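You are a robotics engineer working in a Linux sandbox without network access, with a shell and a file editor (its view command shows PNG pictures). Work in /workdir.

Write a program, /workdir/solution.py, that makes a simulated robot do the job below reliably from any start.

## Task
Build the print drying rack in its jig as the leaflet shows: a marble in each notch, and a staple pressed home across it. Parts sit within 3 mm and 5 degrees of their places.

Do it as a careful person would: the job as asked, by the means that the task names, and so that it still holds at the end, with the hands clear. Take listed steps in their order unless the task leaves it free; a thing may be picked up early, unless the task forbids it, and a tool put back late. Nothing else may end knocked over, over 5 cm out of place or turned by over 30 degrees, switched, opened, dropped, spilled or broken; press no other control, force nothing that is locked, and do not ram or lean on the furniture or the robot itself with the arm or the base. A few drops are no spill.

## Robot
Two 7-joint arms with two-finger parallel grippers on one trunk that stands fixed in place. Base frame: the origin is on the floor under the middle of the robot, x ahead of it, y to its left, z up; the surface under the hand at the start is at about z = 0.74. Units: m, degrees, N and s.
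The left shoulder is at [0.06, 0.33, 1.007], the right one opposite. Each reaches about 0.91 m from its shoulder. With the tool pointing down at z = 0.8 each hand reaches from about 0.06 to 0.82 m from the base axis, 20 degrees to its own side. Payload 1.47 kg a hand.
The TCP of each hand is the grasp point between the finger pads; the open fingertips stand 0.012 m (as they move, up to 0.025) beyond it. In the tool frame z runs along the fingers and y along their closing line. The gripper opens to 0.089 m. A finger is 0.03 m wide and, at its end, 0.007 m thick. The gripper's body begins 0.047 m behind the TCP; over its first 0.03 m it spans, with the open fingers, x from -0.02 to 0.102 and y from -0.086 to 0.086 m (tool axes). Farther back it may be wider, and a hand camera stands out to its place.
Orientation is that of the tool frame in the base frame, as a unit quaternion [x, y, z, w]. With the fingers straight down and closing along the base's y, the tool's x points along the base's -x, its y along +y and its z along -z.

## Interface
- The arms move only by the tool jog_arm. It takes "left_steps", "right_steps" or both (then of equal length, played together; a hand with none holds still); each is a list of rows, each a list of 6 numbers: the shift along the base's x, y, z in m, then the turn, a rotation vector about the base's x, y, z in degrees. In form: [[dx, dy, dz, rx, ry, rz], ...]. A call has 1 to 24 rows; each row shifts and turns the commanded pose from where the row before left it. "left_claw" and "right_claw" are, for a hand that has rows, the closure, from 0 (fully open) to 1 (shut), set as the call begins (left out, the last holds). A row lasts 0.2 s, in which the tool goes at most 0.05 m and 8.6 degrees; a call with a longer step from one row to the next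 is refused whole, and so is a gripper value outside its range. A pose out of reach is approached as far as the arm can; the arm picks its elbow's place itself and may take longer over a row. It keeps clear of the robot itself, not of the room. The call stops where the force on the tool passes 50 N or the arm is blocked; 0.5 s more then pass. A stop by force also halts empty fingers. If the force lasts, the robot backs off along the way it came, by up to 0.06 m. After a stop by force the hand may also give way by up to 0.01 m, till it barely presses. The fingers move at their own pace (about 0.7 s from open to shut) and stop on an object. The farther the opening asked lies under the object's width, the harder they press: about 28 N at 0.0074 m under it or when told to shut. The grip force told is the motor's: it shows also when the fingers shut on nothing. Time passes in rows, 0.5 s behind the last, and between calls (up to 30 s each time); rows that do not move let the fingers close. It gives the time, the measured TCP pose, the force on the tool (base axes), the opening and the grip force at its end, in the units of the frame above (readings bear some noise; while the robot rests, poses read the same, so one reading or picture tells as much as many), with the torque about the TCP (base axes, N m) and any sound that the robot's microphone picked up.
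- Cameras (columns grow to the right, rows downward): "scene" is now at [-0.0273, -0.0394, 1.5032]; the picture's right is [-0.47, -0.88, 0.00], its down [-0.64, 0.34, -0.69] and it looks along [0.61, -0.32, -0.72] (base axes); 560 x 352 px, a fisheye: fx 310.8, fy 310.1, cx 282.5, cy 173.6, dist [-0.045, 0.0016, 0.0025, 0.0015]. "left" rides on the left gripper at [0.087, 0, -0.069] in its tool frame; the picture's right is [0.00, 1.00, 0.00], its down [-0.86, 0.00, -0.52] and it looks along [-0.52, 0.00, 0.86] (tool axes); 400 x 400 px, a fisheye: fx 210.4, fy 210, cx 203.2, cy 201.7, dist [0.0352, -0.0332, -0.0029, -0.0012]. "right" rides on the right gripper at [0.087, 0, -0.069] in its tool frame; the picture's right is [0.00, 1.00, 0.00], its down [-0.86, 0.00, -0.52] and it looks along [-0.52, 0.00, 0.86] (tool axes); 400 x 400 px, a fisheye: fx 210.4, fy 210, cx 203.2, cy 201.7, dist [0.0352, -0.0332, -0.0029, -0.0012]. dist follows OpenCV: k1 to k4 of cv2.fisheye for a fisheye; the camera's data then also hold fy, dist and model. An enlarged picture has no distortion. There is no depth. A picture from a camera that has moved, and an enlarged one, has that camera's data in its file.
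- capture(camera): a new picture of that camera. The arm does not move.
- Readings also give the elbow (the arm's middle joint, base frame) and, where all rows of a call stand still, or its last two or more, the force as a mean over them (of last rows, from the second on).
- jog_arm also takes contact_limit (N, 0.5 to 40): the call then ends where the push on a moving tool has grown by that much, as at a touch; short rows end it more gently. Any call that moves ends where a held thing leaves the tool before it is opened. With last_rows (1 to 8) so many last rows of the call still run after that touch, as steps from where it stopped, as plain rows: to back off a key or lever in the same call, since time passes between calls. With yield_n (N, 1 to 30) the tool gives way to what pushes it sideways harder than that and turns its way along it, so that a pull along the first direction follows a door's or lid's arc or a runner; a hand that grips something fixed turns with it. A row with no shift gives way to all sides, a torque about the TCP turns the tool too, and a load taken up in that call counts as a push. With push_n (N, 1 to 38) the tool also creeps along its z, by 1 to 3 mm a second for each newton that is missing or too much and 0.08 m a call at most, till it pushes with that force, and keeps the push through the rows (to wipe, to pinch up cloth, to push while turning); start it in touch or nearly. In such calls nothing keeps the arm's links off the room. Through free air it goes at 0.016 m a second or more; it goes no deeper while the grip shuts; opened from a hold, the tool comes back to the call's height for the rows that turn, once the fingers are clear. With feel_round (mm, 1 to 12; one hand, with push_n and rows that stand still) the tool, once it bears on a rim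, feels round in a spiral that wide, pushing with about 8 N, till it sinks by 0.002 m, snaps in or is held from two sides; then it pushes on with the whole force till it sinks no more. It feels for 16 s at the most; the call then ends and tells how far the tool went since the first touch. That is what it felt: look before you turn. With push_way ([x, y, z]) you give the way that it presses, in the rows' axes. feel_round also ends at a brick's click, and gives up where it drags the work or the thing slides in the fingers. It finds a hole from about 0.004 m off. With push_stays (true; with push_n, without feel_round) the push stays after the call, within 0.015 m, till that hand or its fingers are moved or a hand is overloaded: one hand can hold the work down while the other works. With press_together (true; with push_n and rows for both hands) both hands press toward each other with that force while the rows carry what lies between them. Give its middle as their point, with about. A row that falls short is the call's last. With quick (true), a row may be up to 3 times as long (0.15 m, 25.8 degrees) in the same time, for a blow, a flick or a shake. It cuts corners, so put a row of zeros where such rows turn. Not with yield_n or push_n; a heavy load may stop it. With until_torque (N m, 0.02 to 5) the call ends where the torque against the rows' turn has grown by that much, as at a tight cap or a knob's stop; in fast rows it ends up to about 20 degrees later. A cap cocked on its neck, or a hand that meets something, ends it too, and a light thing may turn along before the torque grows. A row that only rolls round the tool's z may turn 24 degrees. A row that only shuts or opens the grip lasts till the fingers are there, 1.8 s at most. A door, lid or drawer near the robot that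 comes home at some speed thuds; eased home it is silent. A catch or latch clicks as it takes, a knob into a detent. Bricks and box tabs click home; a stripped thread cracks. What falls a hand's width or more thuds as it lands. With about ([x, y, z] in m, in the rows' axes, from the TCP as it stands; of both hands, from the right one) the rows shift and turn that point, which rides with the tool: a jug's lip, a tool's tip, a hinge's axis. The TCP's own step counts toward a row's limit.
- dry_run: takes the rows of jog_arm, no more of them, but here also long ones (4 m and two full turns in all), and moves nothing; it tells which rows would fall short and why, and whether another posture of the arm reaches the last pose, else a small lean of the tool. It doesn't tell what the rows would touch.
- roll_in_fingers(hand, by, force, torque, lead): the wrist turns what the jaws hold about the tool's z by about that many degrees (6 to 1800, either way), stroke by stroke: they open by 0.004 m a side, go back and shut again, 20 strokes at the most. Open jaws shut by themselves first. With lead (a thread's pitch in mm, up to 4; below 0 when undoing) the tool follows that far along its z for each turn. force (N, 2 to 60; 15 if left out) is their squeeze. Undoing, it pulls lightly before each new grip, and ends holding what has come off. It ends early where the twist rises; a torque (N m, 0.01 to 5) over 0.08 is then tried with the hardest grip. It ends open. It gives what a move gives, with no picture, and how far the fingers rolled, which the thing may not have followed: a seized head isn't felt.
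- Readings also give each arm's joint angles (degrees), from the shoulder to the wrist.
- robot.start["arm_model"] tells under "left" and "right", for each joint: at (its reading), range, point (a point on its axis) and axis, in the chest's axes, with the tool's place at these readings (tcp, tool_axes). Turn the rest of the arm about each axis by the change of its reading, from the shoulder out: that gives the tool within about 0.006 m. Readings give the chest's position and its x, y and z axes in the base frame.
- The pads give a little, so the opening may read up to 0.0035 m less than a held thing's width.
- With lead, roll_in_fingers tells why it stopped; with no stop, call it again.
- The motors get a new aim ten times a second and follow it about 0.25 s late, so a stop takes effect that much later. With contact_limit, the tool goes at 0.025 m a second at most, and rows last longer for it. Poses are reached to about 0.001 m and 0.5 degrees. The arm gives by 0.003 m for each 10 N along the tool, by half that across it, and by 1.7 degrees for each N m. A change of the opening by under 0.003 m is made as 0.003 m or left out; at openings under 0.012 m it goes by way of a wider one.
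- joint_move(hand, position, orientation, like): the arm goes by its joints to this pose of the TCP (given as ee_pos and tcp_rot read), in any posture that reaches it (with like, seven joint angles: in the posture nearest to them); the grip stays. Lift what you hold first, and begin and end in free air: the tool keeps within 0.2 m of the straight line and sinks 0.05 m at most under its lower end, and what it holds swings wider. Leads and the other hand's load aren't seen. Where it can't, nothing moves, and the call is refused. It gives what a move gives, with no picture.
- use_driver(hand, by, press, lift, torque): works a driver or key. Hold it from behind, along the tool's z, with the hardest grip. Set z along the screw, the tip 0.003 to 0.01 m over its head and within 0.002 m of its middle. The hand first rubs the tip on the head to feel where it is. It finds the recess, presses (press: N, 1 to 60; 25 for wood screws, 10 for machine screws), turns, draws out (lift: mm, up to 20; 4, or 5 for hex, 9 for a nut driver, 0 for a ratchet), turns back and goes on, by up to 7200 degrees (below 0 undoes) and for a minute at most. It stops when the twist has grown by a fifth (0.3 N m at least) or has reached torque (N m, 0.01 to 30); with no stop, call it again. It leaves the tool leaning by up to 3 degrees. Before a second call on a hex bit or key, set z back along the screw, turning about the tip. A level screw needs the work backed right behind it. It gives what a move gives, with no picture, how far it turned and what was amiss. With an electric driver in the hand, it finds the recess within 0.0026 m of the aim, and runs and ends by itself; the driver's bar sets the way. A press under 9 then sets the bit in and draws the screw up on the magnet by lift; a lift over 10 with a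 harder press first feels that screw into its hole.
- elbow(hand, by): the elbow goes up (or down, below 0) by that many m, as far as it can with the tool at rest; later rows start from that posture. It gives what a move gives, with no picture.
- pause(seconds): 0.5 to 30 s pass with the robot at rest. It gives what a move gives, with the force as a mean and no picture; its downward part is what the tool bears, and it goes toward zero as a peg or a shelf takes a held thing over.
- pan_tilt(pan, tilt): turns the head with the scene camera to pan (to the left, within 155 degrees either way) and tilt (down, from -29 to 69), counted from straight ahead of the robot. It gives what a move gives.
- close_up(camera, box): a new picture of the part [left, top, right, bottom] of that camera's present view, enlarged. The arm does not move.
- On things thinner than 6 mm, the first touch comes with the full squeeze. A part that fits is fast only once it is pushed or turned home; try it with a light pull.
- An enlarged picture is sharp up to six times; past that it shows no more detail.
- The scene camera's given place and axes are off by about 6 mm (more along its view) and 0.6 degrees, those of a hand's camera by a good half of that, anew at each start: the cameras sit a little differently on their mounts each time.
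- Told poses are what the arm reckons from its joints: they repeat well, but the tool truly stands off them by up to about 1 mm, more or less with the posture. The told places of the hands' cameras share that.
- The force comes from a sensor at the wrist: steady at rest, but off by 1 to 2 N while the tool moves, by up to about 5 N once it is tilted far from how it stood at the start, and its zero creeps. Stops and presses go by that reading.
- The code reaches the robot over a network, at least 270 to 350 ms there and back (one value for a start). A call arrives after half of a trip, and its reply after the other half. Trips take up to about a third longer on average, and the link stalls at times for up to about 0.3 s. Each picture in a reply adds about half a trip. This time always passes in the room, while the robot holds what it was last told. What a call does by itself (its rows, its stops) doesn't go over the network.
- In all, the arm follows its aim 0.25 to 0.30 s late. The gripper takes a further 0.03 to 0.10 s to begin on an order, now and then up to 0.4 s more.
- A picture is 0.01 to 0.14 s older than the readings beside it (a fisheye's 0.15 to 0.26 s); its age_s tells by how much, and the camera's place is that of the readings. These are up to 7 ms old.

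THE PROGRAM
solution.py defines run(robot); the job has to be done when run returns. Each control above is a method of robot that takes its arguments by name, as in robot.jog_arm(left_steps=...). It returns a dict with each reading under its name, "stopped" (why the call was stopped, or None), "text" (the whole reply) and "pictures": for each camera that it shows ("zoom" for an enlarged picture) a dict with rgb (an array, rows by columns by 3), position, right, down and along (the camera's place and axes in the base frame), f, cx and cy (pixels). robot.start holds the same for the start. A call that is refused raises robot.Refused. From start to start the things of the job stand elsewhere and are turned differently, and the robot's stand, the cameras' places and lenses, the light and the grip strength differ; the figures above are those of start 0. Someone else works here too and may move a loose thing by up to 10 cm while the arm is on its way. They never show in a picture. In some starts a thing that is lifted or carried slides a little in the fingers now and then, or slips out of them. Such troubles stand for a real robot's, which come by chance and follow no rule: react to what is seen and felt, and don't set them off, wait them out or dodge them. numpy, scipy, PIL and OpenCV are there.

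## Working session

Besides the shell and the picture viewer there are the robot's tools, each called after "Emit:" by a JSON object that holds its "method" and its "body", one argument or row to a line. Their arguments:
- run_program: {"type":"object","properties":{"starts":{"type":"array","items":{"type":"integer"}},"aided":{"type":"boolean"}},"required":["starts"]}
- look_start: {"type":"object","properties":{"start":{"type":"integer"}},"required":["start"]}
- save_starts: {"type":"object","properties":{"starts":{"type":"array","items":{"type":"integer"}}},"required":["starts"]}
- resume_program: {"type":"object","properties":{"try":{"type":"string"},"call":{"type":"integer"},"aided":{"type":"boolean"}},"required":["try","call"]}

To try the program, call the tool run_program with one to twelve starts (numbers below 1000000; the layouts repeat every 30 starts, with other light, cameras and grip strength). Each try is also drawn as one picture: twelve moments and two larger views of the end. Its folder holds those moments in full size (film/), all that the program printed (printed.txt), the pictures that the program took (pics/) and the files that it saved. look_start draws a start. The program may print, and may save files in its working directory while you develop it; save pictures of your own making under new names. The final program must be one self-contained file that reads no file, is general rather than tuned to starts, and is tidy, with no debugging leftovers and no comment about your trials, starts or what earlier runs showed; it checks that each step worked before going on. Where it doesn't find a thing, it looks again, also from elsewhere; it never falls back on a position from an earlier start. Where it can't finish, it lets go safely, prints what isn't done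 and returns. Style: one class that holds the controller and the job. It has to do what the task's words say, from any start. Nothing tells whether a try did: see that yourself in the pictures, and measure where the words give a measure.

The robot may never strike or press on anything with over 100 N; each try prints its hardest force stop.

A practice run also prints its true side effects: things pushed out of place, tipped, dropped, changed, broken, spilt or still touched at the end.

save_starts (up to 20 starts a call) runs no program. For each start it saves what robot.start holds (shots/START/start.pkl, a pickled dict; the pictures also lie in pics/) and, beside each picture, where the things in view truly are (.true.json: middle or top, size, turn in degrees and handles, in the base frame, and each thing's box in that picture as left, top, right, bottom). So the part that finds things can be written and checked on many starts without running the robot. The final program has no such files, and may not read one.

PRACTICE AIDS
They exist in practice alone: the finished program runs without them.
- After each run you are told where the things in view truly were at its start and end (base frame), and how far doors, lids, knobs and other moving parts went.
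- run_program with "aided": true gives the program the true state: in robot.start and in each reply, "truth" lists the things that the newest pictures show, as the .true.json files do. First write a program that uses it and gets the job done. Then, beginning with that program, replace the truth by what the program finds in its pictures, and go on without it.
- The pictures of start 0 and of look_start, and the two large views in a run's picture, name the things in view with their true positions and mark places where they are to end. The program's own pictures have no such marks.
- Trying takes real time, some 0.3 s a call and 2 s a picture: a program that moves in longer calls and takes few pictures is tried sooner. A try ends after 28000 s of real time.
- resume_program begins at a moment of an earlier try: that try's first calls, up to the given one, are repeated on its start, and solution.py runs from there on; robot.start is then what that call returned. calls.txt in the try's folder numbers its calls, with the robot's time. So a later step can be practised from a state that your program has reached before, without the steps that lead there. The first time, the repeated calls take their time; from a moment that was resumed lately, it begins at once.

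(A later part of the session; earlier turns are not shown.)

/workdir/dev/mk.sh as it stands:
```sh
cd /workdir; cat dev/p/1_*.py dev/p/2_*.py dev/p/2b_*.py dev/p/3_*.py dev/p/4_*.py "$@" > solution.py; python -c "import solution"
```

```bash
cd /workdir/dev; bash mk.sh; wc -l ../solution.py p/*.py; cat p/4_job.py
```

```text
  1284 ../solution.py
   219 p/1_geometry.py
   154 p/2_vision.py
   233 p/2b_outlines.py
   186 p/3_control.py
   492 p/4_job.py
  2568 total
    def first_views(self):
        """Pictures from the hand and from the head, with the hand at one place after another."""
        yield self.look(), self.look('scene')
        for y in (-300, -200, -100):
            self.slide(shift(450, y, TABLE + 310) @ pointing_down(180))
            yield self.look(), self.look('scene')

    def overviews(self):
        """Wide pictures of the whole station, each from another place."""
        for place, heading, lean in OVERVIEWS:
            pose = self.jig @ shift(*place) @ pointing_down(heading, lean)
            if self.posture(pose) is not None:
                self.travel(pose)
                self.set_fingers(0)
                yield self.look()

    def see_marble(self, point, reach):
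        """The centre of a marble that lies within reach of a point, or None."""
        view = self.look_at(point, reach + MARBLE_RADIUS + 5)
        marble = find_marble(view, point, reach)
        return None if marble is None else resting_place(view, marble, self.supports())

    def survey(self):
        """Find the rail and the marbles, from more places as long as one of them is missing."""
        plane, rail, self.marbles = self.jig @ shift(0, -20, 20), None, []
        for view in self.overviews():
            self.rail = rail = find_rail(view, self.jig) if rail is None else rail
            for spot in blue_spots(view, plane, (320, 280)):
                printed = apply(inv(self.leaflet), seen_on(view, spot, self.jig))[1] > 0
                counted = any(norm(seen_on(view, marble, plane) - spot) < 12 for marble in self.marbles)
                if not (printed or counted or len(self.marbles) == len(NOTCHES)):
                    marble = self.see_marble(spot, 10)
                    self.marbles += [] if marble is None else [marble]
            if rail is not None and len(self.marbles) == len(NOTCHES):
                return
        require(rail is not None, 'the rail was not found')

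    def see_notch(self, notch):
        """A picture from straight above a notch, and the frame midway between its holes."""
        holes = self.rail @ shift(notch, HOLE_LINE)
        self.travel(holes @ shift(-83, 0, 58) @ pointing_down(0))
        view = self.look_at(origin(holes), 34)
        holes, merit = fit_outline([view], NOTCH_RIM, holes, (4, 4, 0, 0, 0, 0))
        require(merit > 0.4, 'the notch is not where it should be')
        return view, holes

    # ------------------------------------------------------------ the station

    def park_left_hand(self):
        step = (np.array(LEFT_HAND_REST) / 1000 - self.reading['left_ee_pos']) / 12
        return not self.send('jog_arm', left_steps=[[*step.tolist(), 0, 0, 0]] * 12)['stopped']

    def find_jig(self):
        """Find the jig roughly from afar, and make sure of it from above."""
        plane = shift(550, -250, TABLE + 15) @ turn(z=-90)
        for views in self.first_views():
            found, likeness = best_fit(find_sketch(view, JIG_SKETCH, plane, (300, 300), range(-12, 13, 3))
                                       for view in views)
            if likeness > 0.47:
                self.jig = found @ shift(z=-15)
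                views = list(islice(self.overviews(), 1))
                require(views, 'the hand cannot get over the jig')
                self.jig, merit = fit_outline(views, JIG_OUTLINE, self.jig, (40, 40, 0, 0, 0, 5), 9)
                if merit > 0.68:
                    return True
        raise RuntimeError('the jig was not found')

    def find_surroundings(self):
        """Find the leaflet, and the blocks for the staples and the marbles."""
        for view in self.overviews():
            found = (find_leaflet(view, self.jig),
                     find_block(view, STAPLE_BLOCK_OUTLINE, self.jig @ shift(-200, -30)),
                     find_block(view, DIMPLE_BLOCK_OUTLINE, self.jig @ shift(200, -30)))
            if all(pose is not None for pose in found):
                self.leaflet, self.staple_block, self.dimple_block = found
                self.stocked = [self.staple_block @ shift(0, y, STAPLE_TOP - 1.5) for y in BLOCK_PLACES]
                return
        raise RuntimeError('the leaflet or a block beside the jig was not found')

    def measure_station(self):
        """Learn from the fingers and the jig how the hand's camera sits, and where the jig is."""
        self.find_surroundings()
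        tool, fingers, jigs = self.tool, [], []
        for width in (80, 40, 70, 50, 60):
            if len(fingers) < 2:
                self.set_fingers(width)
                view = self.look_at(apply(tool, [(5, side * (width / 2 + 12), 15) for side in (-1, 1)]), 8)
                fingers += sight(view, finger_outline(width), tool, (20, 14, 22, 2, 2, 2), 1.0)
        self.set_fingers(0)
        for heading in (0, 180, 330, 210, 270):
            jigs += sight(self.look(), JIG_OUTLINE, self.jig, (25, 25, 25, 2.5, 2.5, 2.5), 0.7)
            if len(jigs) == 3:
                break
            self.set_fingers(40)
            self.travel(self.jig @ shift(0, -10, 100) @ pointing_down(heading))
        require(len(fingers) == 2 and len(jigs) == 3, 'the fingers or the jig cannot be made out')
        self.mount_error, self.jig = solve_mount(fingers, tool, jigs, self.jig)
        self.find_surroundings()
        return True

    # ------------------------------------------------------------ marbles

    def around(self, marble):
        """The obstacles other than a marble itself and what it lies on."""
        return [solid for solid in self.obstacles() if distance(marble - (0, 0, MARBLE_RADIUS), [solid]) > 2]

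    def marble_grasp(self, marble):
        choices = []
        for lean, off_centre, depth in product((0, *range(-30, -11, 6), *range(12, 55, 6)), range(-9, 10, 3), (5, 3.5)):
            hand = pointing_down(0, lean) @ shift(-off_centre, 0, depth - fingertip(20))
            if apply(hand, hand_points(20))[:, 2].min() > 1 - MARBLE_RADIUS:
                cost = abs(lean) / 6 + abs(off_centre) / 2 + 2 * (5 - depth)
                choices += [(cost + abs(heading) / 180, moved_to(self.jig, marble) @ turn(z=heading) @ hand)
                            for heading in range(-180, 180, 15)]
        return self.best_pose(choices, (20, 27), self.around(marble))

    def way_out(self, marble):
        """A short roll that takes a marble toward open ground."""
        ways = ring((0, 0, 0), 9, 24)[:, :3] @ self.jig[:3, :3].T
        paths = marble + ways[:, None] * np.arange(1, 9)[:, None]
        room = distance(paths, self.around(marble)) - MARBLE_RADIUS
        return ways[(np.cumprod(room > -2, axis=1) * np.minimum(room + 2, 15)).sum(axis=1).argmax()]

    def roll_marble(self, marble, way, headings):
        """Roll a marble some millimetres under the edge of the closed fingertips."""
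        top = moved_to(self.jig, marble + (0, 0, MARBLE_RADIUS) - way / 2)
        choices = [(lean > 30, top @ pointing_down(heading, lean) @ shift(15 * np.sign(lean), 0, -fingertip(0)))
                   for heading in headings for lean in (30, -25, 45)]
        pose = self.best_pose(choices, (0,), self.around(marble), 4)
        require(pose is not None, 'the fingers cannot get at a marble')
        self.set_fingers(0)
        self.travel(shift(z=35) @ pose)
        require(self.slide(shift(z=4) @ pose, 20, touch=3), 'the fingers met something above a marble')
        require(not self.slide(shift(z=-4) @ pose, 4, touch=1.5), 'the fingers felt no marble')
        self.jog([(0, 0, -1, 0, 0, 0), np.zeros(6)])
        count = int(2 * norm(way)) + 1
        self.jog([np.r_[2 * way / count, 0, 0, 0]] * count + [np.zeros(6)] * 3)
        self.jog([(0, 0, 0.5, 0, 0, 0)] * 10 + [(0, 0, 6, 0, 0, 0)] * 6)

    def take_marble(self, marble):
        """Pick a marble up; one that lies too hemmed in is first rolled into the open."""
        for _ in range(5):
            grasp = self.marble_grasp(marble)
            if grasp is None:
                self.roll_marble(marble, self.way_out(marble), range(0, 360, 30))
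                return False
            self.set_fingers(27)
            self.travel(grasp @ shift(z=-HOVER))
            planned, marble = marble, self.see_marble(marble, 14)
            require(marble is not None, 'a marble is no longer where it was')
            self.marbles = [other for other in self.marbles if other is not planned] + [marble]
            if norm(marble - planned) < 2.5:
                grasp = shift(*(marble - planned)) @ grasp
                self.approach(grasp @ shift(z=1), 'a marble')
                self.set_fingers(10)
                self.slide(grasp @ shift(z=-HOVER))
                require(self.holds(2 * MARBLE_RADIUS), 'a marble did not stay in the fingers')
                self.marbles.pop()
                return True
        raise RuntimeError('a marble does not lie still')

    def release_marble(self, point, heading):
        """Open the fingers with the marble's centre at a point."""
        held = np.array([0, 0, fingertip(20) - 5])
        hand = moved_to(self.jig, point) @ pointing_down(heading)
        self.travel(shift(z=25) @ hand @ shift(*-held))
        marble = find_marble(self.look_at(apply(self.tool, held), 26), apply(self.tool, held), 14)
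        require(marble is not None and self.holds(2 * MARBLE_RADIUS), 'a marble slipped out of the fingers')
        goal = hand @ shift(*apply(inv(self.tool), marble) * (-1, 0, -1))
        goal = raised_to(goal, point[2] + held[2])
        self.slide(shift(z=5) @ goal, 25, touch=4)
        self.slide(goal, 10, touch=3)
        self.set_fingers(27)
        self.rise(30)

    def place_marble(self, notch):
        """Tells whether a marble lies in its place in a notch; if not, works toward that."""
        view, holes = self.see_notch(notch)
        place, way = apply(holes, MARBLE_PLACE), way_to_place(view, holes)
        if way is not None:
            if norm(way) > 1.8:
                self.roll_marble(place - way, unit(way) * min(9, norm(way)), (270, 90))
            return norm(way) <= 1.8
        self.survey()
        loose = [marble for marble in self.marbles if distance(marble, [(self.rail, RAIL, 0)]) > 0]
        require(loose, 'no loose marble was found')
        if self.take_marble(max(loose, key=lambda marble: distance(marble, self.around(marble)))):
            self.release_marble(place + (0, 0, 18), 0)
        return False

    # ------------------------------------------------------------ the rail

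    def see_rail(self, guess, slack):
        """The rail's pose near a guess, which may be out by a notch."""
        view = self.look()
        rail, merit = best_fit(fit_outline([view], RAIL_OUTLINE, guess @ shift(x), slack, 2) for x in NOTCHES)
        require(merit > 0.9, 'the rail is no longer where it was')
        return rail

    def rail_grasp(self):
        grip = self.rail @ shift(z=fingertip(RAIL_WIDTH) - 15)
        choices = [(abs(x) / 15 + heading / 360, grip @ shift(x) @ pointing_down(heading))
                   for x in (0, 15, -30, 35, -45, 50) for heading in (0, 180)]
        others = [solid for solid in self.obstacles() if solid[0] is not self.rail]
        grasp = self.best_pose(choices, (56, 68), others)
        require(grasp is not None, 'the fingers cannot get at the rail')
        return grasp

    def take_rail(self):
        """Lift the rail, and tell its pose in the tool frame."""
        self.set_fingers(68)
        for _ in range(4):
            planned, grasp = self.rail, self.rail_grasp()
            self.travel(grasp @ shift(z=-HOVER))
            self.rail = seen = self.see_rail(planned, (12, 12, 6, 6, 3, 6))
            if norm(origin(seen) - origin(planned)) < 4:
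                held = inv(grasp) @ planned
                self.approach(seen @ inv(held), 'the rail')
                self.set_fingers(0)
                require(self.holds(RAIL_WIDTH), 'the fingers did not close on the rail')
                self.rail = None
                self.slide(raised_to(seen, TABLE + RAIL_HEIGHT + 48) @ inv(held), 30)
                require(self.holds(RAIL_WIDTH), 'the rail slipped out of the fingers')
                return held
        raise RuntimeError('the rail does not lie still')

    def lower_rail(self, held, seat):
        """Carry the rail over its seat and lower it between the fences."""
        self.load = apply(held, box_points(RAIL, 20))
        self.travel(shift(z=35) @ seat @ inv(held))
        for _ in range(3):
            held = inv(self.tool) @ self.see_rail(self.tool @ held, (25, 3, 10, 5, 10, 5))
            self.slide(shift(z=16) @ seat @ inv(held), 25, touch=5)
            self.slide(shift(z=-3) @ seat @ inv(held), 10, touch=10)
            require(self.holds(RAIL_WIDTH), 'the rail slipped out of the fingers')
            if origin(inv(seat) @ self.tool @ held)[2] < 4:
                break
            self.rise(20, 30)
        self.let_go()

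    def seat_rail(self):
        """Tells whether the rail sits in the jig; if not, works toward that."""
        self.survey()
        seat = self.jig @ shift(z=PLATE_TOP + RAIL_HEIGHT)
        if norm(origin(self.rail) - origin(seat)) < 3 and norm(rotation_between(self.rail, seat)) < 3:
            self.rail = seat
            return True
        in_the_jig = [marble for marble in self.marbles if (np.abs(apply(inv(self.jig), marble)[:2]) < (135, 52)).all()]
        if not in_the_jig:
            self.lower_rail(self.take_rail(), seat)
        elif self.take_marble(max(in_the_jig, key=lambda marble: distance(marble, self.around(marble)))):
            dimples = apply(self.dimple_block, [(0, y, 24.5) for y in BLOCK_PLACES])
            self.release_marble(next(dimple for dimple in dimples if all(norm(dimple - marble) > 22 for marble in self.marbles)), 300)
        return False

    # ------------------------------------------------------------ staples

    def see_staple(self, guess):
        """The pose of a loose staple whose bar is near a guess, seen from both sides, or None."""
        views = []
        self.set_fingers(70)
        for side in (90, 270):
            choices = [(abs(yaw) / 20, guess @ pointing_down(side + yaw) @ shift(-20, 0, -80))
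                       for yaw in range(-80, 81, 20)]
            pose = self.best_pose(choices, (70,), self.obstacles(), 8)
            if pose is None:
                return None
            self.travel(pose)
            views.append(self.look_at(origin(guess), 60))
        wires = [wires_in(view, origin(guess), self.stocked + self.fitted) for view in views]
        bar, merit = fit_outline(wires, BAR_OUTLINE, guess, (25, 25, 30, 0, 35, 20), 24)
        return fit_outline(views, WIRE_OUTLINE, bar, (12, 1, 1, 160, 3, 3), 24)[0] if merit > 0.8 else None

    def find_stray_staple(self):
        """Search the mat piece by piece for a staple that fell, and tell its pose."""
        pieces = [self.jig @ shift(x, y, 28) for x in range(-200, 201, 100) for y in (15, -85, -185)]
        for _ in self.overviews():
            bars = []
            for piece in pieces:
                wires = wires_in(self.look_at(origin(piece), 80), origin(piece), self.stocked + self.fitted)
                bars.append(fit_outline([wires], BAR_OUTLINE, piece, (50, 50, 0, 0, 0, 120), 9))
            bar, merit = best_fit(bars)
            staple = self.see_staple(bar) if merit > 0.9 else None
            if staple is not None:
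                return staple
        raise RuntimeError('a staple is lost')

    def upright_grasp(self, staple, solids):
        """A grasp of a staple's ends with its legs pointing along the fingers, or None."""
        choices = [(abs(tilt) + 2 * abs(y) + 5 * z + yaw / 180,
                    staple @ turn(z=yaw) @ turn(x=tilt) @ shift(0, y, z) @ inv(STAPLE_IN_HAND))
                   for yaw, tilt, y, z in product((0, 180), (0, -12, 12), (0, -6, 6), (0, 3))]
        return self.best_pose(choices, (51, 60), solids) if staple[2, 2] > 0.5 else None

    def any_grasp(self, staple, solids):
        """A grasp of a fallen staple by its ends or across its bar, and the width held."""
        x, y, z = staple[:3, 0]
        along = turn(z=np.degrees(np.arctan2(y, x))) @ turn(y=-np.degrees(np.arcsin(z)) if abs(z) > 0.07 else 0)
        legs = [(staple, ((side, 0, -LEG_LENGTH), (side, 0, 0)), 0) for side in (-24, 24)]
        for width, headings, points in ((STAPLE_WIDTH, (90, 270), ((0, 0, -8), (0, 0, -2), (0, 0, -16))),
                                        (WIRE_WIDTH, (0, 180), ((0, 0, 0), (-16, 0, 0), (16, 0, 0)))):
            choices = [(2 * rank + abs(lean) / 3 + abs(off_centre) / 2,
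                        moved_to(along, point) @ pointing_down(heading, lean) @ shift(off_centre, 0, -1 - fingertip(width)))
                       for rank, point in enumerate(apply(staple, points))
                       for heading, lean, off_centre in product(headings, range(-40, 41, 10), range(-12, 13, 4))]
            grasp = self.best_pose(choices, (width + 2, width + 6), solids + legs, 0.6)
            if grasp is not None:
                return grasp, width
        raise RuntimeError('the fingers cannot get at a fallen staple')

    def hang_staple(self, staple, solids):
        """Lay a fallen staple across the dimple block, so that its legs swing down beside it."""
        grasp, width = self.any_grasp(staple, solids)
        self.set_fingers(width + 6)
        self.travel(grasp @ shift(z=-HOVER))
        self.approach(grasp @ shift(z=-1), 'a fallen staple')
        self.slide(grasp @ shift(z=5), 5, touch=3)
        self.slide(self.tool @ shift(z=1.5))
        held = inv(self.tool) @ staple
        self.set_fingers(width - 13)
        self.slide(grasp @ shift(z=-HOVER), 25)
        require(self.holds(width), 'a fallen staple did not stay in the fingers')
        rest = self.dimple_block @ shift(0, -25, 16)
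        sides = [side for side in (-1, 1) if self.upright_grasp(rest @ turn(x=45 * side), solids) is not None]
        poses = [(lift, rest @ shift(z=lift) @ turn(x=side * lean) @ turn(z=yaw) @ inv(held))
                 for lift, side, lean, yaw in product((1, 4, 7, 12), sides, range(15, 136, 10), (0, 180))
                 if lift + 14 > LEG_LENGTH * np.cos(np.radians(lean))]
        choices = [(lift + 40 * pose[2, 2], pose) for lift, pose in poses]
        goal = self.best_pose(choices, (width + 8,), solids)
        require(goal is not None, 'the hand cannot get to the dimple block')
        self.travel(shift(z=50) @ goal)
        self.slide(goal, 15, touch=2)
        self.set_fingers(width + 8)
        self.rise(50)
        return self.see_staple(rest)

    def take_stray_staple(self):
        """Pick up a staple that fell, and tell its pose in the tool frame."""
        staple = self.find_stray_staple()
        solids = self.walls() + self.supports() + self.staples()
        if self.upright_grasp(staple, solids) is None:
            staple = self.hang_staple(staple, solids)
            require(staple is not None, 'a staple did not stay on the dimple block')
        return self.grip_staple(self.hover_over_staple(staple, solids), staple)

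    def hover_over_staple(self, staple, solids):
        """Bring the open fingers over a staple, and tell the grasp that they are set for."""
        grasp = self.upright_grasp(staple, solids)
        require(grasp is not None, 'the fingers cannot get at a staple')
        self.set_fingers(60)
        self.travel(grasp @ shift(z=-40))
        return grasp

    def take_staple(self):
        """Draw the next staple out of its block, and tell its pose in the tool frame."""
        staple = self.stocked[0]
        grasp = self.hover_over_staple(staple, self.walls())
        view = self.look_at(apply(staple, [(-33, 0, 0), (33, 0, 0)]), 12)
        seen = fit_outline([view], STAPLE_OUTLINE[STAPLE_OUTLINE[:, 2] > -7], staple, (5, 5, 0, 0, 0, 0))[0]
        if fit_outline([view], BAR_OUTLINE, seen, (0, 1, 0, 0, 0, 0))[1] < 0.65:
            self.stocked.pop(0)
            raise RuntimeError('a staple is no longer in its block')
        held = self.grip_staple(seen @ inv(staple) @ grasp, seen)
        self.stocked.pop(0)
        return held

    def grip_staple(self, grasp, staple):
        self.approach(grasp, 'a staple')
        self.set_fingers(35)
        self.slide(shift(z=20) @ grasp, 20)
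        self.slide(shift(z=45) @ grasp)
        require(self.holds(STAPLE_WIDTH), 'a staple did not stay in the fingers')
        return inv(grasp) @ staple

    def aim_staple(self, holes, held):
        """Hold the staple square above its holes; tells them and its pose in the hand as seen."""
        for _ in range(4):
            view = self.look_at(apply(holes, [(x, 0, z) for x in (-27, 27) for z in (0, LEG_LENGTH + 20)]), 8)
            fits = [fit_outline([view], STAPLE_OUTLINE, self.tool @ held, slack, 90)
                    for slack in ((2, 4, 3, 0.5, 0.5, 24), (2, 7, 6, 20, 3, 24))]
            staple, merit = fits[int(fits[1][1] > 1.08 * fits[0][1])]
            require(merit > 0.55 and self.holds(STAPLE_WIDTH), 'a staple does not sit right in the fingers')
            held = inv(self.tool) @ staple
            seen = fit_outline([view], NOTCH_RIM, holes, (3, 3, 0, 0, 0, 0))[0]
            if norm(rotation_between(staple, seen)) < 4:
                break
            self.slide(seen @ shift(z=LEG_LENGTH + 20) @ inv(held))
        return seen, held

    def insert_staple(self, holes, held):
        """Put the held staple's legs into their holes, trying close by if they meet wood."""
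        above = shift(z=LEG_LENGTH + 20) @ inv(held)
        hover = self.best_pose([(0, holes @ above), (1, holes @ turn(z=180) @ above)], (51,), self.walls(), 6)
        require(hover is not None, 'the hand cannot get over a notch')
        self.travel(hover)
        holes = hover @ inv(above)
        for x, y in ((0, 0), (0, 0), (0, 1), (0, -1), (1, 0), (-1, 0), (0, 2), (0, -2)):
            seen, held = self.aim_staple(holes, held)
            entry = seen @ shift(x, y, LEG_LENGTH) @ inv(held)
            self.slide(shift(z=5) @ entry, 25, touch=3)
            self.slide(shift(z=2) @ entry, 8, touch=3)
            self.slide(shift(z=-10) @ entry, 8, touch=4)
            if self.tool[2, 3] < entry[2, 3] - 7:
                self.set_fingers(60)
                self.rise(30)
                return
            self.slide(shift(z=20) @ entry, 25)
        raise RuntimeError('a staple does not go into its holes')

    def press_staple(self, holes):
        """Press on the bar with the closed fingers, harder step by step, until it snaps home.

        Tells False, without pressing, if the staple stands on the rail and not in its holes.
        """
        pose = holes @ shift(z=3 + fingertip(0)) @ pointing_down(0)
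        self.set_fingers(0)
        self.slide(shift(z=24) @ pose)
        snaps, free, pushed = self.snaps, self.force, np.zeros(3)
        self.slide(shift(z=-2) @ pose, 8, touch=3)
        if self.tool[2, 3] > pose[2, 3] + 13:
            self.rise(20)
            return False
        while self.snaps == snaps and (self.force - free)[2] < FULL_PRESS and pushed[2] > -50:
            step = np.r_[0.3 * (self.force - free)[:2], -2]
            pushed += step
            self.jog([np.r_[step, 0, 0, 0], np.zeros(6)])
        bottomed = (self.force - free)[2] >= FULL_PRESS and self.tool[2, 3] < pose[2, 3] + 1
        self.jog([np.r_[-pushed / 6, 0, 0, 0]] * 6 + [(0, 0, 4, 0, 0, 0)] * 7)
        require(self.snaps > snaps or bottomed, 'a staple did not go home')
        return True

    def fit_staple(self, notch):
        """Tells whether a staple is pressed home across a notch; if not, works toward that."""
        view, holes = self.see_notch(notch)
        if shows_bar(view, holes) and self.press_staple(holes):
            self.fitted.append(holes @ shift(z=WIRE_WIDTH / 2))
            return True
        if self.place_marble(notch):
            astray = len(self.stocked + self.fitted) < len(NOTCHES)
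            held = self.take_stray_staple() if astray else self.take_staple()
            try:
                self.insert_staple(self.rail @ shift(notch, HOLE_LINE), held)
            except RuntimeError:
                self.travel(moved_to(self.tool, apply(self.jig, OPEN_GROUND)))
                raise
        return False

    # ------------------------------------------------------------ the job

    def inspect(self):
        """See that each notch has its marble in place and its staple across."""
        for notch in reversed(NOTCHES):
            view, holes = self.see_notch(notch)
            way = way_to_place(view, holes)
            require(way is not None and norm(way) < 3, 'a marble is not in its place')
            require(shows_bar(view, holes), 'a staple is not in its place')
        return True

    def persist(self, step, *arguments):
        """Repeat a step until it tells that its aim is met, starting it anew after a setback."""
        setbacks = 0
        for _ in range(ATTEMPTS):
            try:
                if step(*arguments):
                    return
            except RuntimeError:
                setbacks += 1
                if setbacks == SETBACKS:
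                    raise
                self.let_go()
        raise RuntimeError('a step took too many attempts')

    def build(self):
        sides = dict(zip(NOTCHES, ('right', 'middle', 'left')))
        steps = [('clearing the left hand', self.park_left_hand), ('finding the jig', self.find_jig),
                 ('measuring the station', self.measure_station),
                 ('the rail in the jig', self.seat_rail)]
        steps += [(f'the {side} marble', self.place_marble, notch) for notch, side in sides.items()]
        steps += [(f'the {side} staple', self.fit_staple, notch) for notch, side in sides.items()]
        steps += [('the last check', self.inspect)]
        try:
            while steps:
                self.persist(*steps[0][1:])
                steps.pop(0)
        except (RuntimeError, self.robot.Refused) as trouble:
            print(f'Stopped, as {trouble}. Not done: {", ".join(step[0] for step in steps)}.')
            self.let_go()
        self.rise(80)


def run(robot):
    RackBuilder(robot).build()
```

```bash
cd /workdir/dev; cat p/1_geometry.py p/3_control.py
```

```text
"""Build the print drying rack: the rail into its jig, three marbles, three staples.

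Lengths are in millimetres and angles in degrees; poses are 4 x 4 matrices. The frames of
the jig and of the rail have x along the rail, y away from the notches' mouths and z up.
The jig's origin lies on the table, the rail's in the middle of its top.
"""
from functools import lru_cache
from itertools import islice, product

import cv2
import numpy as np
from numpy.linalg import inv, norm
from scipy.optimize import least_squares
from scipy.spatial.transform import Rotation

# The station, in the jig's frame. A box is its lowest and its highest corner.
TABLE = 740.0
TABLE_TOP = ((-900, -900, -30), (900, 900, 0))
PLATE_TOP = 9.0
PLATE = ((-145, -48, 0), (145, 48, PLATE_TOP))
FENCES = (((96.5, 28.5, 0), (120.5, 40.5, 21)), ((96.5, -40.5, 0), (120.5, -28.5, 21)),
          ((120.5, -40.5, 0), (134.5, 40.5, 21)))
SCREWS = np.array([(x, y, PLATE_TOP) for x in (-80, 80) for y in (-39.3, 39.3)])
WALL = ((293, -900, -900), (900, 900, 900))
STAPLE_BLOCK = ((-33, -70, 0), (33, 70, 18))
DIMPLE_BLOCK = ((-20, -70, 0), (20, 70, 14))
BLOCK_PLACES = (-45, 0, 45)
OPEN_GROUND = (0, -120, 90)
LEAFLET = ((-212, -2, -30), (212, 60, 305))
LEAFLET_LEAN = 28

# The parts.
RAIL_WIDTH, RAIL_HEIGHT = 56.0, 26.0
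RAIL = ((-120, -28, -RAIL_HEIGHT), (120, 28, 0))
RAIL_PIECES = (((-120, -28, -RAIL_HEIGHT), (120, 28, -22)), ((-120, 14, -22), (120, 28, 0)),
               *(((left, -28, -22), (right, 28, 0)) for left, right in ((-120, -91), (-64, -15), (12, 61), (88, 120))))
NOTCHES = (76, 0, -76)
NOTCH_OUTLINE = np.array([(-15, -28), (-2.3, -28), (16.8, 14), (-15, 14)])
HOLE_LINE = -3.0
MARBLE_RADIUS = 10.0
MARBLE_PLACE = (-3.0, 1.0, -12.0)  # from midway between the holes of its notch
STAPLE_WIDTH, LEG_LENGTH, WIRE_WIDTH = 51.0, 19.5, 3.0
STAPLE_TOP = 27.0

# The arm.
TRAVEL_HEIGHT = TABLE + 95
ELBOW_SWIVEL = 22
NEUTRAL_JOINTS = (-90, -30, 80, 120, 30, 60, 0)
JOINT_MARGIN = 6
HOVER = 60.0
FULL_PRESS = 40.0
LEFT_HAND_REST = (380, 270, 1060)
# Where the hand's camera sees the whole station: a place in the jig's frame, heading and lean.
OVERVIEWS = (((10, 10, 250), 285, 10), ((10, -20, 230), 285, 3), ((10, -50, 210), 285, -5),
             ((40, -40, 210), 0, 10), ((-40, -40, 210), 180, 10), ((0, -60, 210), 90, 10),
             ((0, -130, 190), 270, 10))
CROWD = 60
ATTEMPTS, SETBACKS = 20, 7


def require(condition, trouble):
    if not condition:
        raise RuntimeError(trouble)


# ---------------------------------------------------------------- geometry

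def shift(x=0.0, y=0.0, z=0.0):
    pose = np.eye(4)
    pose[:3, 3] = x, y, z
    return pose


def turn(x=0.0, y=0.0, z=0.0):
    """The pose that turns by a rotation vector."""
    pose = np.eye(4)
    pose[:3, :3] = cv2.Rodrigues(np.radians([x, y, z]))[0]
    return pose


def apply(pose, points):
    return np.asarray(points, float) @ pose[:3, :3].T + pose[:3, 3]


def origin(pose):
    return pose[:3, 3].copy()


def moved_to(pose, point):
    return shift(*(point - origin(pose))) @ pose


def raised_to(pose, height):
    return shift(z=max(0.0, height - pose[2, 3])) @ pose


def rotation_between(first, second):
    """The rotation vector, in base axes, that turns the first pose into the second."""
    return Rotation.from_matrix(second[:3, :3] @ first[:3, :3].T).as_rotvec(degrees=True)


def unit(vector):
    return vector / norm(vector, axis=-1, keepdims=True)


def pointing_down(heading, lean=0.0):
    """The tool with its camera toward heading, and its fingers swung that way by lean."""
    return turn(z=heading) @ turn(x=180) @ turn(y=lean)


def distance(points, solids):
    """Each point's distance from the nearest solid: a pose, a box and a rounding radius."""
    nearest = np.full(np.shape(points)[:-1], np.inf)
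    for pose, (low, high), rounding in solids:
        local = apply(inv(pose), points)
        beyond = np.maximum(low - local, local - high)
        gap = norm(np.maximum(beyond, 0), axis=-1) + np.minimum(beyond.max(axis=-1), 0)
        nearest = np.minimum(nearest, gap - rounding)
    return nearest


def known(solids):
    return [solid for solid in solids if solid[0] is not None]


def box_points(box, step):
    """Points spread over the faces of a box."""
    low, high = np.array(box, float)
    axes = [np.linspace(a, b, int(np.ceil((b - a) / step)) + 1) for a, b in zip(low, high)]
    points = np.array(list(product(*axes)))
    return points[((points == low) | (points == high)).any(axis=1)]


# ---------------------------------------------------------------- hand and arm

def fingertip(width):
    """How far the fingertips stand beyond the TCP; they swing on links 55 mm long."""
    return np.sqrt(55.0 ** 2 - (width / 2 - 8.9) ** 2) - 30.0


STAPLE_IN_HAND = shift(z=fingertip(STAPLE_WIDTH) - 7) @ inv(pointing_down(270))


@lru_cache(maxsize=None)
def hand_points(width):
    """The outside of the gripper at an opening, in the tool frame."""
    pad, tip = width / 2, fingertip(width)
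    half = np.vstack([box_points(box, step) for box, step in (
        (((-15, pad, tip - 12), (15, pad + 7, tip)), 4),
        (((-15, pad, tip - 40), (15, pad + 7, tip - 17)), 8),
        (((-9, pad + 7, tip - 40), (9, pad + 15, tip - 11)), 8),
        (((-15, pad, tip - 55), (15, pad + 22, tip - 38)), 15),
        (((-15, pad, tip - 75), (15, pad + 38, tip - 52)), 20),
        (((-20, 0, -80), (20, 58 + 0.7 * pad, -47)), 25),
        (((-40, 0, -160), (40, 52, -80)), 40),
        (((-60, 0, -125), (-40, 20, -83)), 25),
        (((62, 0, -110), (108, 24, -47)), 25),
        (((-50, 0, -200), (50, 50, -150)), 50))])
    return np.vstack([half, half * (1, -1, 1)])


def arm_model(start):
    told = start['arm_model']['right']
    tool = shift(*(1000 * np.array(told['tcp'])))
    tool[:3, :3] = np.transpose(told['tool_axes'])
    chest = shift(*(1000 * np.array(start['chest position'])))
    chest[:3, :3] = np.transpose(start['chest axes'])
    return {'chest': chest, 'tool': tool, 'point': 1000 * np.array(told['point']),
            'axis': unit(np.array(told['axis'])), 'at': np.array(told['at']),
            'range': np.array(told['range'])}


def forward_kinematics(model, joints):
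    """The tool's pose, and a point on each joint's axis with that axis."""
    chain, points, axes = model['chest'], [], []
    for point, axis, angle in zip(model['point'], model['axis'], joints - model['at']):
        points.append(apply(chain, point))
        axes.append(chain[:3, :3] @ axis)
        link = turn(*(axis * angle))
        link[:3, 3] = point - link[:3, :3] @ point
        chain = chain @ link
    return chain @ model['tool'], points, axes


def arm_gaps(points, axes, solids):
    """How far the housings of the elbow and the wrist stay from the solids."""
    centres = [points[3] - 80 * axes[3], points[4] - 55 * axes[5], points[4],
               points[6] - 95 * axes[6]]
    return distance(centres, solids) - (60, 50, 50, 48)


def elbow_swivel(points):
    """How far the elbow leans to the left of the line from the shoulder to the wrist."""
    reach = unit(points[4] - points[0])
    left = unit(np.array([-reach[1], reach[0], 0]))
    elbow = points[3] - points[0]
    return np.degrees(np.arctan2(elbow @ left, elbow @ np.cross(reach, left)))


def inverse_kinematics(model, pose, solids):
    """Joint angles for a pose that keep the arm off the solids, or None."""
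    def misfit(joints, limited):
        tool, points, axes = forward_kinematics(model, joints)
        return np.r_[3 * (origin(tool) - origin(pose)), 400 * (tool - pose)[:3, :3].ravel(),
                     2 * (joints - np.clip(joints, low, high))[:limited],
                     0.05 * (elbow_swivel(points) - ELBOW_SWIVEL),
                     0.2 * np.minimum(arm_gaps(points, axes, solids) - 25, 0)]

    low, high = model['range'].T + [[JOINT_MARGIN], [-JOINT_MARGIN]]
    joints = np.array(NEUTRAL_JOINTS, float)
    joints[6] = -rotation_between(forward_kinematics(model, joints)[0], pose)[2]
    joints = least_squares(misfit, joints, args=(6,), method='lm', ftol=1e-3, max_nfev=300).x
    joints[6] = (joints[6] + 180) % 360 - 180
    fit = least_squares(misfit, joints, args=(7,), method='lm', ftol=1e-3, max_nfev=300)
    _, points, axes = forward_kinematics(model, fit.x)
    reached = np.abs(fit.fun[:19]).max() < 2 and -5 < elbow_swivel(points) < 55
    return fit.x if reached and arm_gaps(points, axes, solids).min() > 8 else None


class RackBuilder:
    """Drives the right arm through the steps of the leaflet, checking each of them."""

    def __init__(self, robot):
        self.robot = robot
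        self.reading = dict(robot.start)
        self.arm = arm_model(robot.start)
        self.lens = robot.start['pictures']['right']
        self.camera = inv(self.tool) @ told_pose(self.lens)
        self.mount_error = np.eye(4)
        self.aim = self.tool
        self.jig = self.rail = self.leaflet = self.staple_block = self.dimple_block = None
        self.marbles = []
        self.stocked, self.fitted = [], []
        self.load = np.empty((0, 3))
        self.snaps = 0

    # ------------------------------------------------------------ readings

    def send(self, control, **arguments):
        reply = getattr(self.robot, control)(**arguments)
        self.reading.update(reply)
        if reply.get('stopped'):
            self.aim = self.tool
        self.snaps += any(line.startswith('heard') and 'snap' in line
                          for line in reply['text'].splitlines())
        return reply

    @property
    def tool(self):
        pose = shift(*(1000 * np.array(self.reading['right_ee_pos'])))
        pose[:3, :3] = Rotation.from_quat(self.reading['right_tcp_rot']).as_matrix()
        return pose

    @property
    def width(self):
        return 1000 * self.reading['right_width']

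    @property
    def force(self):
        return np.array(self.reading['right_wrist_force'])

    def holds(self, width):
        return -4.5 < self.width - width < 2.5

    # ------------------------------------------------------------ room to move

    def walls(self):
        """The tall solids."""
        return known([(self.jig, WALL, 0), (self.leaflet, LEAFLET, 0)])

    def fixtures(self):
        """The low solids that stay where they are."""
        fences = [(self.jig @ turn(z=yaw), fence, 0) for fence in FENCES for yaw in (0, 180)]
        return known([(self.jig, PLATE, 0), *fences, (self.staple_block, STAPLE_BLOCK, 0),
                      (self.dimple_block, DIMPLE_BLOCK, 0)])

    def supports(self):
        """The solids that a small thing may lie on."""
        pieces = known([(self.rail, piece, 0) for piece in RAIL_PIECES])
        return [(self.jig, TABLE_TOP, 0), *self.fixtures(), *pieces]

    def staples(self):
        """The staples that stand in their block or in the rail."""
        return [(staple, ((-24, 0, -9), (24, 0, 0)), 1.5) for staple in self.stocked + self.fitted]

    def obstacles(self):
        solids = self.walls() + self.fixtures() + self.staples() + known([(self.rail, RAIL, 0)])
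        return solids + [(shift(*marble), np.zeros((2, 3)), MARBLE_RADIUS) for marble in self.marbles]

    def posture(self, pose):
        return inverse_kinematics(self.arm, pose, self.walls())

    def way_is_clear(self, goal):
        """Whether the hand, its load and the arm stay clear on the way to these joint angles."""
        start, solids = np.array(self.reading['right_joint angles']), self.obstacles()
        body, gaps = np.vstack([hand_points(round(self.width)), self.load]), []
        for joints in np.linspace(start, goal, 8 + int(np.abs(goal - start).max() / 5)):
            tool, points, axes = forward_kinematics(self.arm, joints)
            placed = apply(tool, body)
            gaps.append(min(distance(placed, solids).min(), placed[:, 2].min() - TABLE - 15,
                            arm_gaps(points, axes, solids).min()))
        return gaps[-1] > 3 and min(gaps) >= min(14, gaps[0] - 2, gaps[-1] - 2)

    # ------------------------------------------------------------ motion

    def jog(self, rows, **options):
        """Play rows of shifts and turns; tells whether they ran to their end."""
        for row in rows:
            self.aim = moved_to(turn(*row[3:]) @ self.aim, origin(self.aim) + row[:3])
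        steps = np.array(rows, float) / (1000, 1000, 1000, 1, 1, 1)
        return not self.send('jog_arm', right_steps=steps.tolist(), **options)['stopped']

    def set_fingers(self, width):
        if abs(width - self.width) > 1:
            self.jog(np.zeros((2, 6)), right_claw=float(np.clip(1 - width / 89, 0, 1)))

    def slide(self, goal, speed=60.0, touch=None):
        """Go straight to a pose nearby; with touch, stop at a push of that many newtons."""
        way = np.r_[origin(goal) - origin(self.aim), rotation_between(self.aim, goal)]
        count = int(np.clip(np.ceil(max(norm(way[:3]) / (0.2 * speed), norm(way[3:]) / 4)), 1, 23))
        options = {} if touch is None else {'contact_limit': touch}
        return self.jog([way / count] * count + [np.zeros(6)], **options)

    def approach(self, grasp, thing):
        """Bring the open fingers round a thing."""
        self.slide(grasp, 25, touch=4)
        require(norm(origin(self.tool) - origin(grasp)) < 3, f'the fingers met something beside {thing}')

    def rise(self, height, speed=60.0):
        return self.slide(shift(z=height) @ self.tool, speed)

    def swing(self, pose):
        """Go to a pose by the joints, if the way is clear."""
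        joints = self.posture(pose)
        if joints is None or not self.way_is_clear(joints):
            return False
        try:
            reply = self.send('joint_move', hand='right', position=(origin(pose) / 1000).tolist(),
                              orientation=Rotation.from_matrix(pose[:3, :3]).as_quat().tolist(),
                              like=joints.tolist())
        except self.robot.Refused:
            return False
        require(not reply['stopped'], 'the arm was stopped on its way')
        self.aim = pose
        return True

    def travel(self, goal):
        """Go to a pose in free air, if need be by way of the open space in front of the jig."""
        if np.allclose(goal, self.aim, atol=0.001) or self.swing(goal):
            return
        height = max(TRAVEL_HEIGHT, min(self.tool[2, 3], goal[2, 3]))
        if self.tool[2, 3] < height - 2:
            require(self.slide(raised_to(self.tool, height)), 'the arm was stopped on its way up')
        hub = apply(self.jig, (-30, -80, height - TABLE))
        route = [moved_to(self.tool, hub), moved_to(goal, hub), raised_to(goal, height), goal]
        while route:
            reached = next((i for i in reversed(range(len(route))) if self.swing(route[i])), None)
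            require(reached is not None, 'the arm has no clear way')
            route = route[reached + 1:]

    def best_pose(self, choices, widths, solids, least=1.0):
        """The best of the (cost, pose) choices that is in reach and leaves the hand room, or None."""
        body = np.vstack([hand_points(width) for width in widths])
        share = np.where(body[:, 2] < -20, 0.5, 1.0)
        best, lowest = None, np.inf
        for cost, pose in sorted(choices, key=lambda choice: choice[0]):
            if cost >= lowest:
                break
            if distance(apply(pose, body[::13]), solids).min() < least:
                continue
            room = min(10, (distance(apply(pose, body), solids) * share).min())
            if room >= least and cost + 40 / room - 4 < lowest:
                if all(self.posture(pose @ shift(z=-back)) is not None for back in (0, HOVER)):
                    best, lowest = pose, cost + 40 / room - 4
        return best

    def let_go(self):
        """Set down whatever the hand holds, and draw the hand back."""
        if self.reading['right_grip_force'] > 5 and self.width > 1.5:
            self.slide(shift(z=TABLE - self.tool[2, 3]) @ self.tool, 25, touch=4)
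            self.set_fingers(self.width + 8)
        self.load = np.empty((0, 3))
        if self.tool[2, 3] < TRAVEL_HEIGHT - 10:
            self.slide(self.tool @ shift(z=self.tool[2, 3] - TRAVEL_HEIGHT))

    # ------------------------------------------------------------ looking

    def view_of(self, picture):
        return dict(picture, pose=told_pose(picture) @ self.mount_error)

    def look(self, camera='right'):
        """A wide picture."""
        return self.view_of(self.robot.capture(camera=camera)['pictures'][camera])

    def look_at(self, points, margin):
        """An enlarged picture from the hand that shows the points with a margin round them."""
        wide = dict(self.lens, pose=self.tool @ self.camera @ self.mount_error)
        around = np.reshape(points, (-1, 1, 3)) + margin * np.vstack([np.eye(3), -np.eye(3)])
        pixels = project(wide, around.reshape(-1, 3))
        size = np.array(wide['rgb'].shape[1::-1])
        half = np.clip(np.ptp(pixels, axis=0).max(), size.min() / 6, size.min() * 0.7) / 2
        middle = np.clip((pixels.min(axis=0) + pixels.max(axis=0)) / 2, half, size - half)
        box = np.r_[middle - half, middle + half].round().astype(int).tolist()
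        return self.view_of(self.robot.close_up(camera='right', box=box)['pictures']['zoom'])
```

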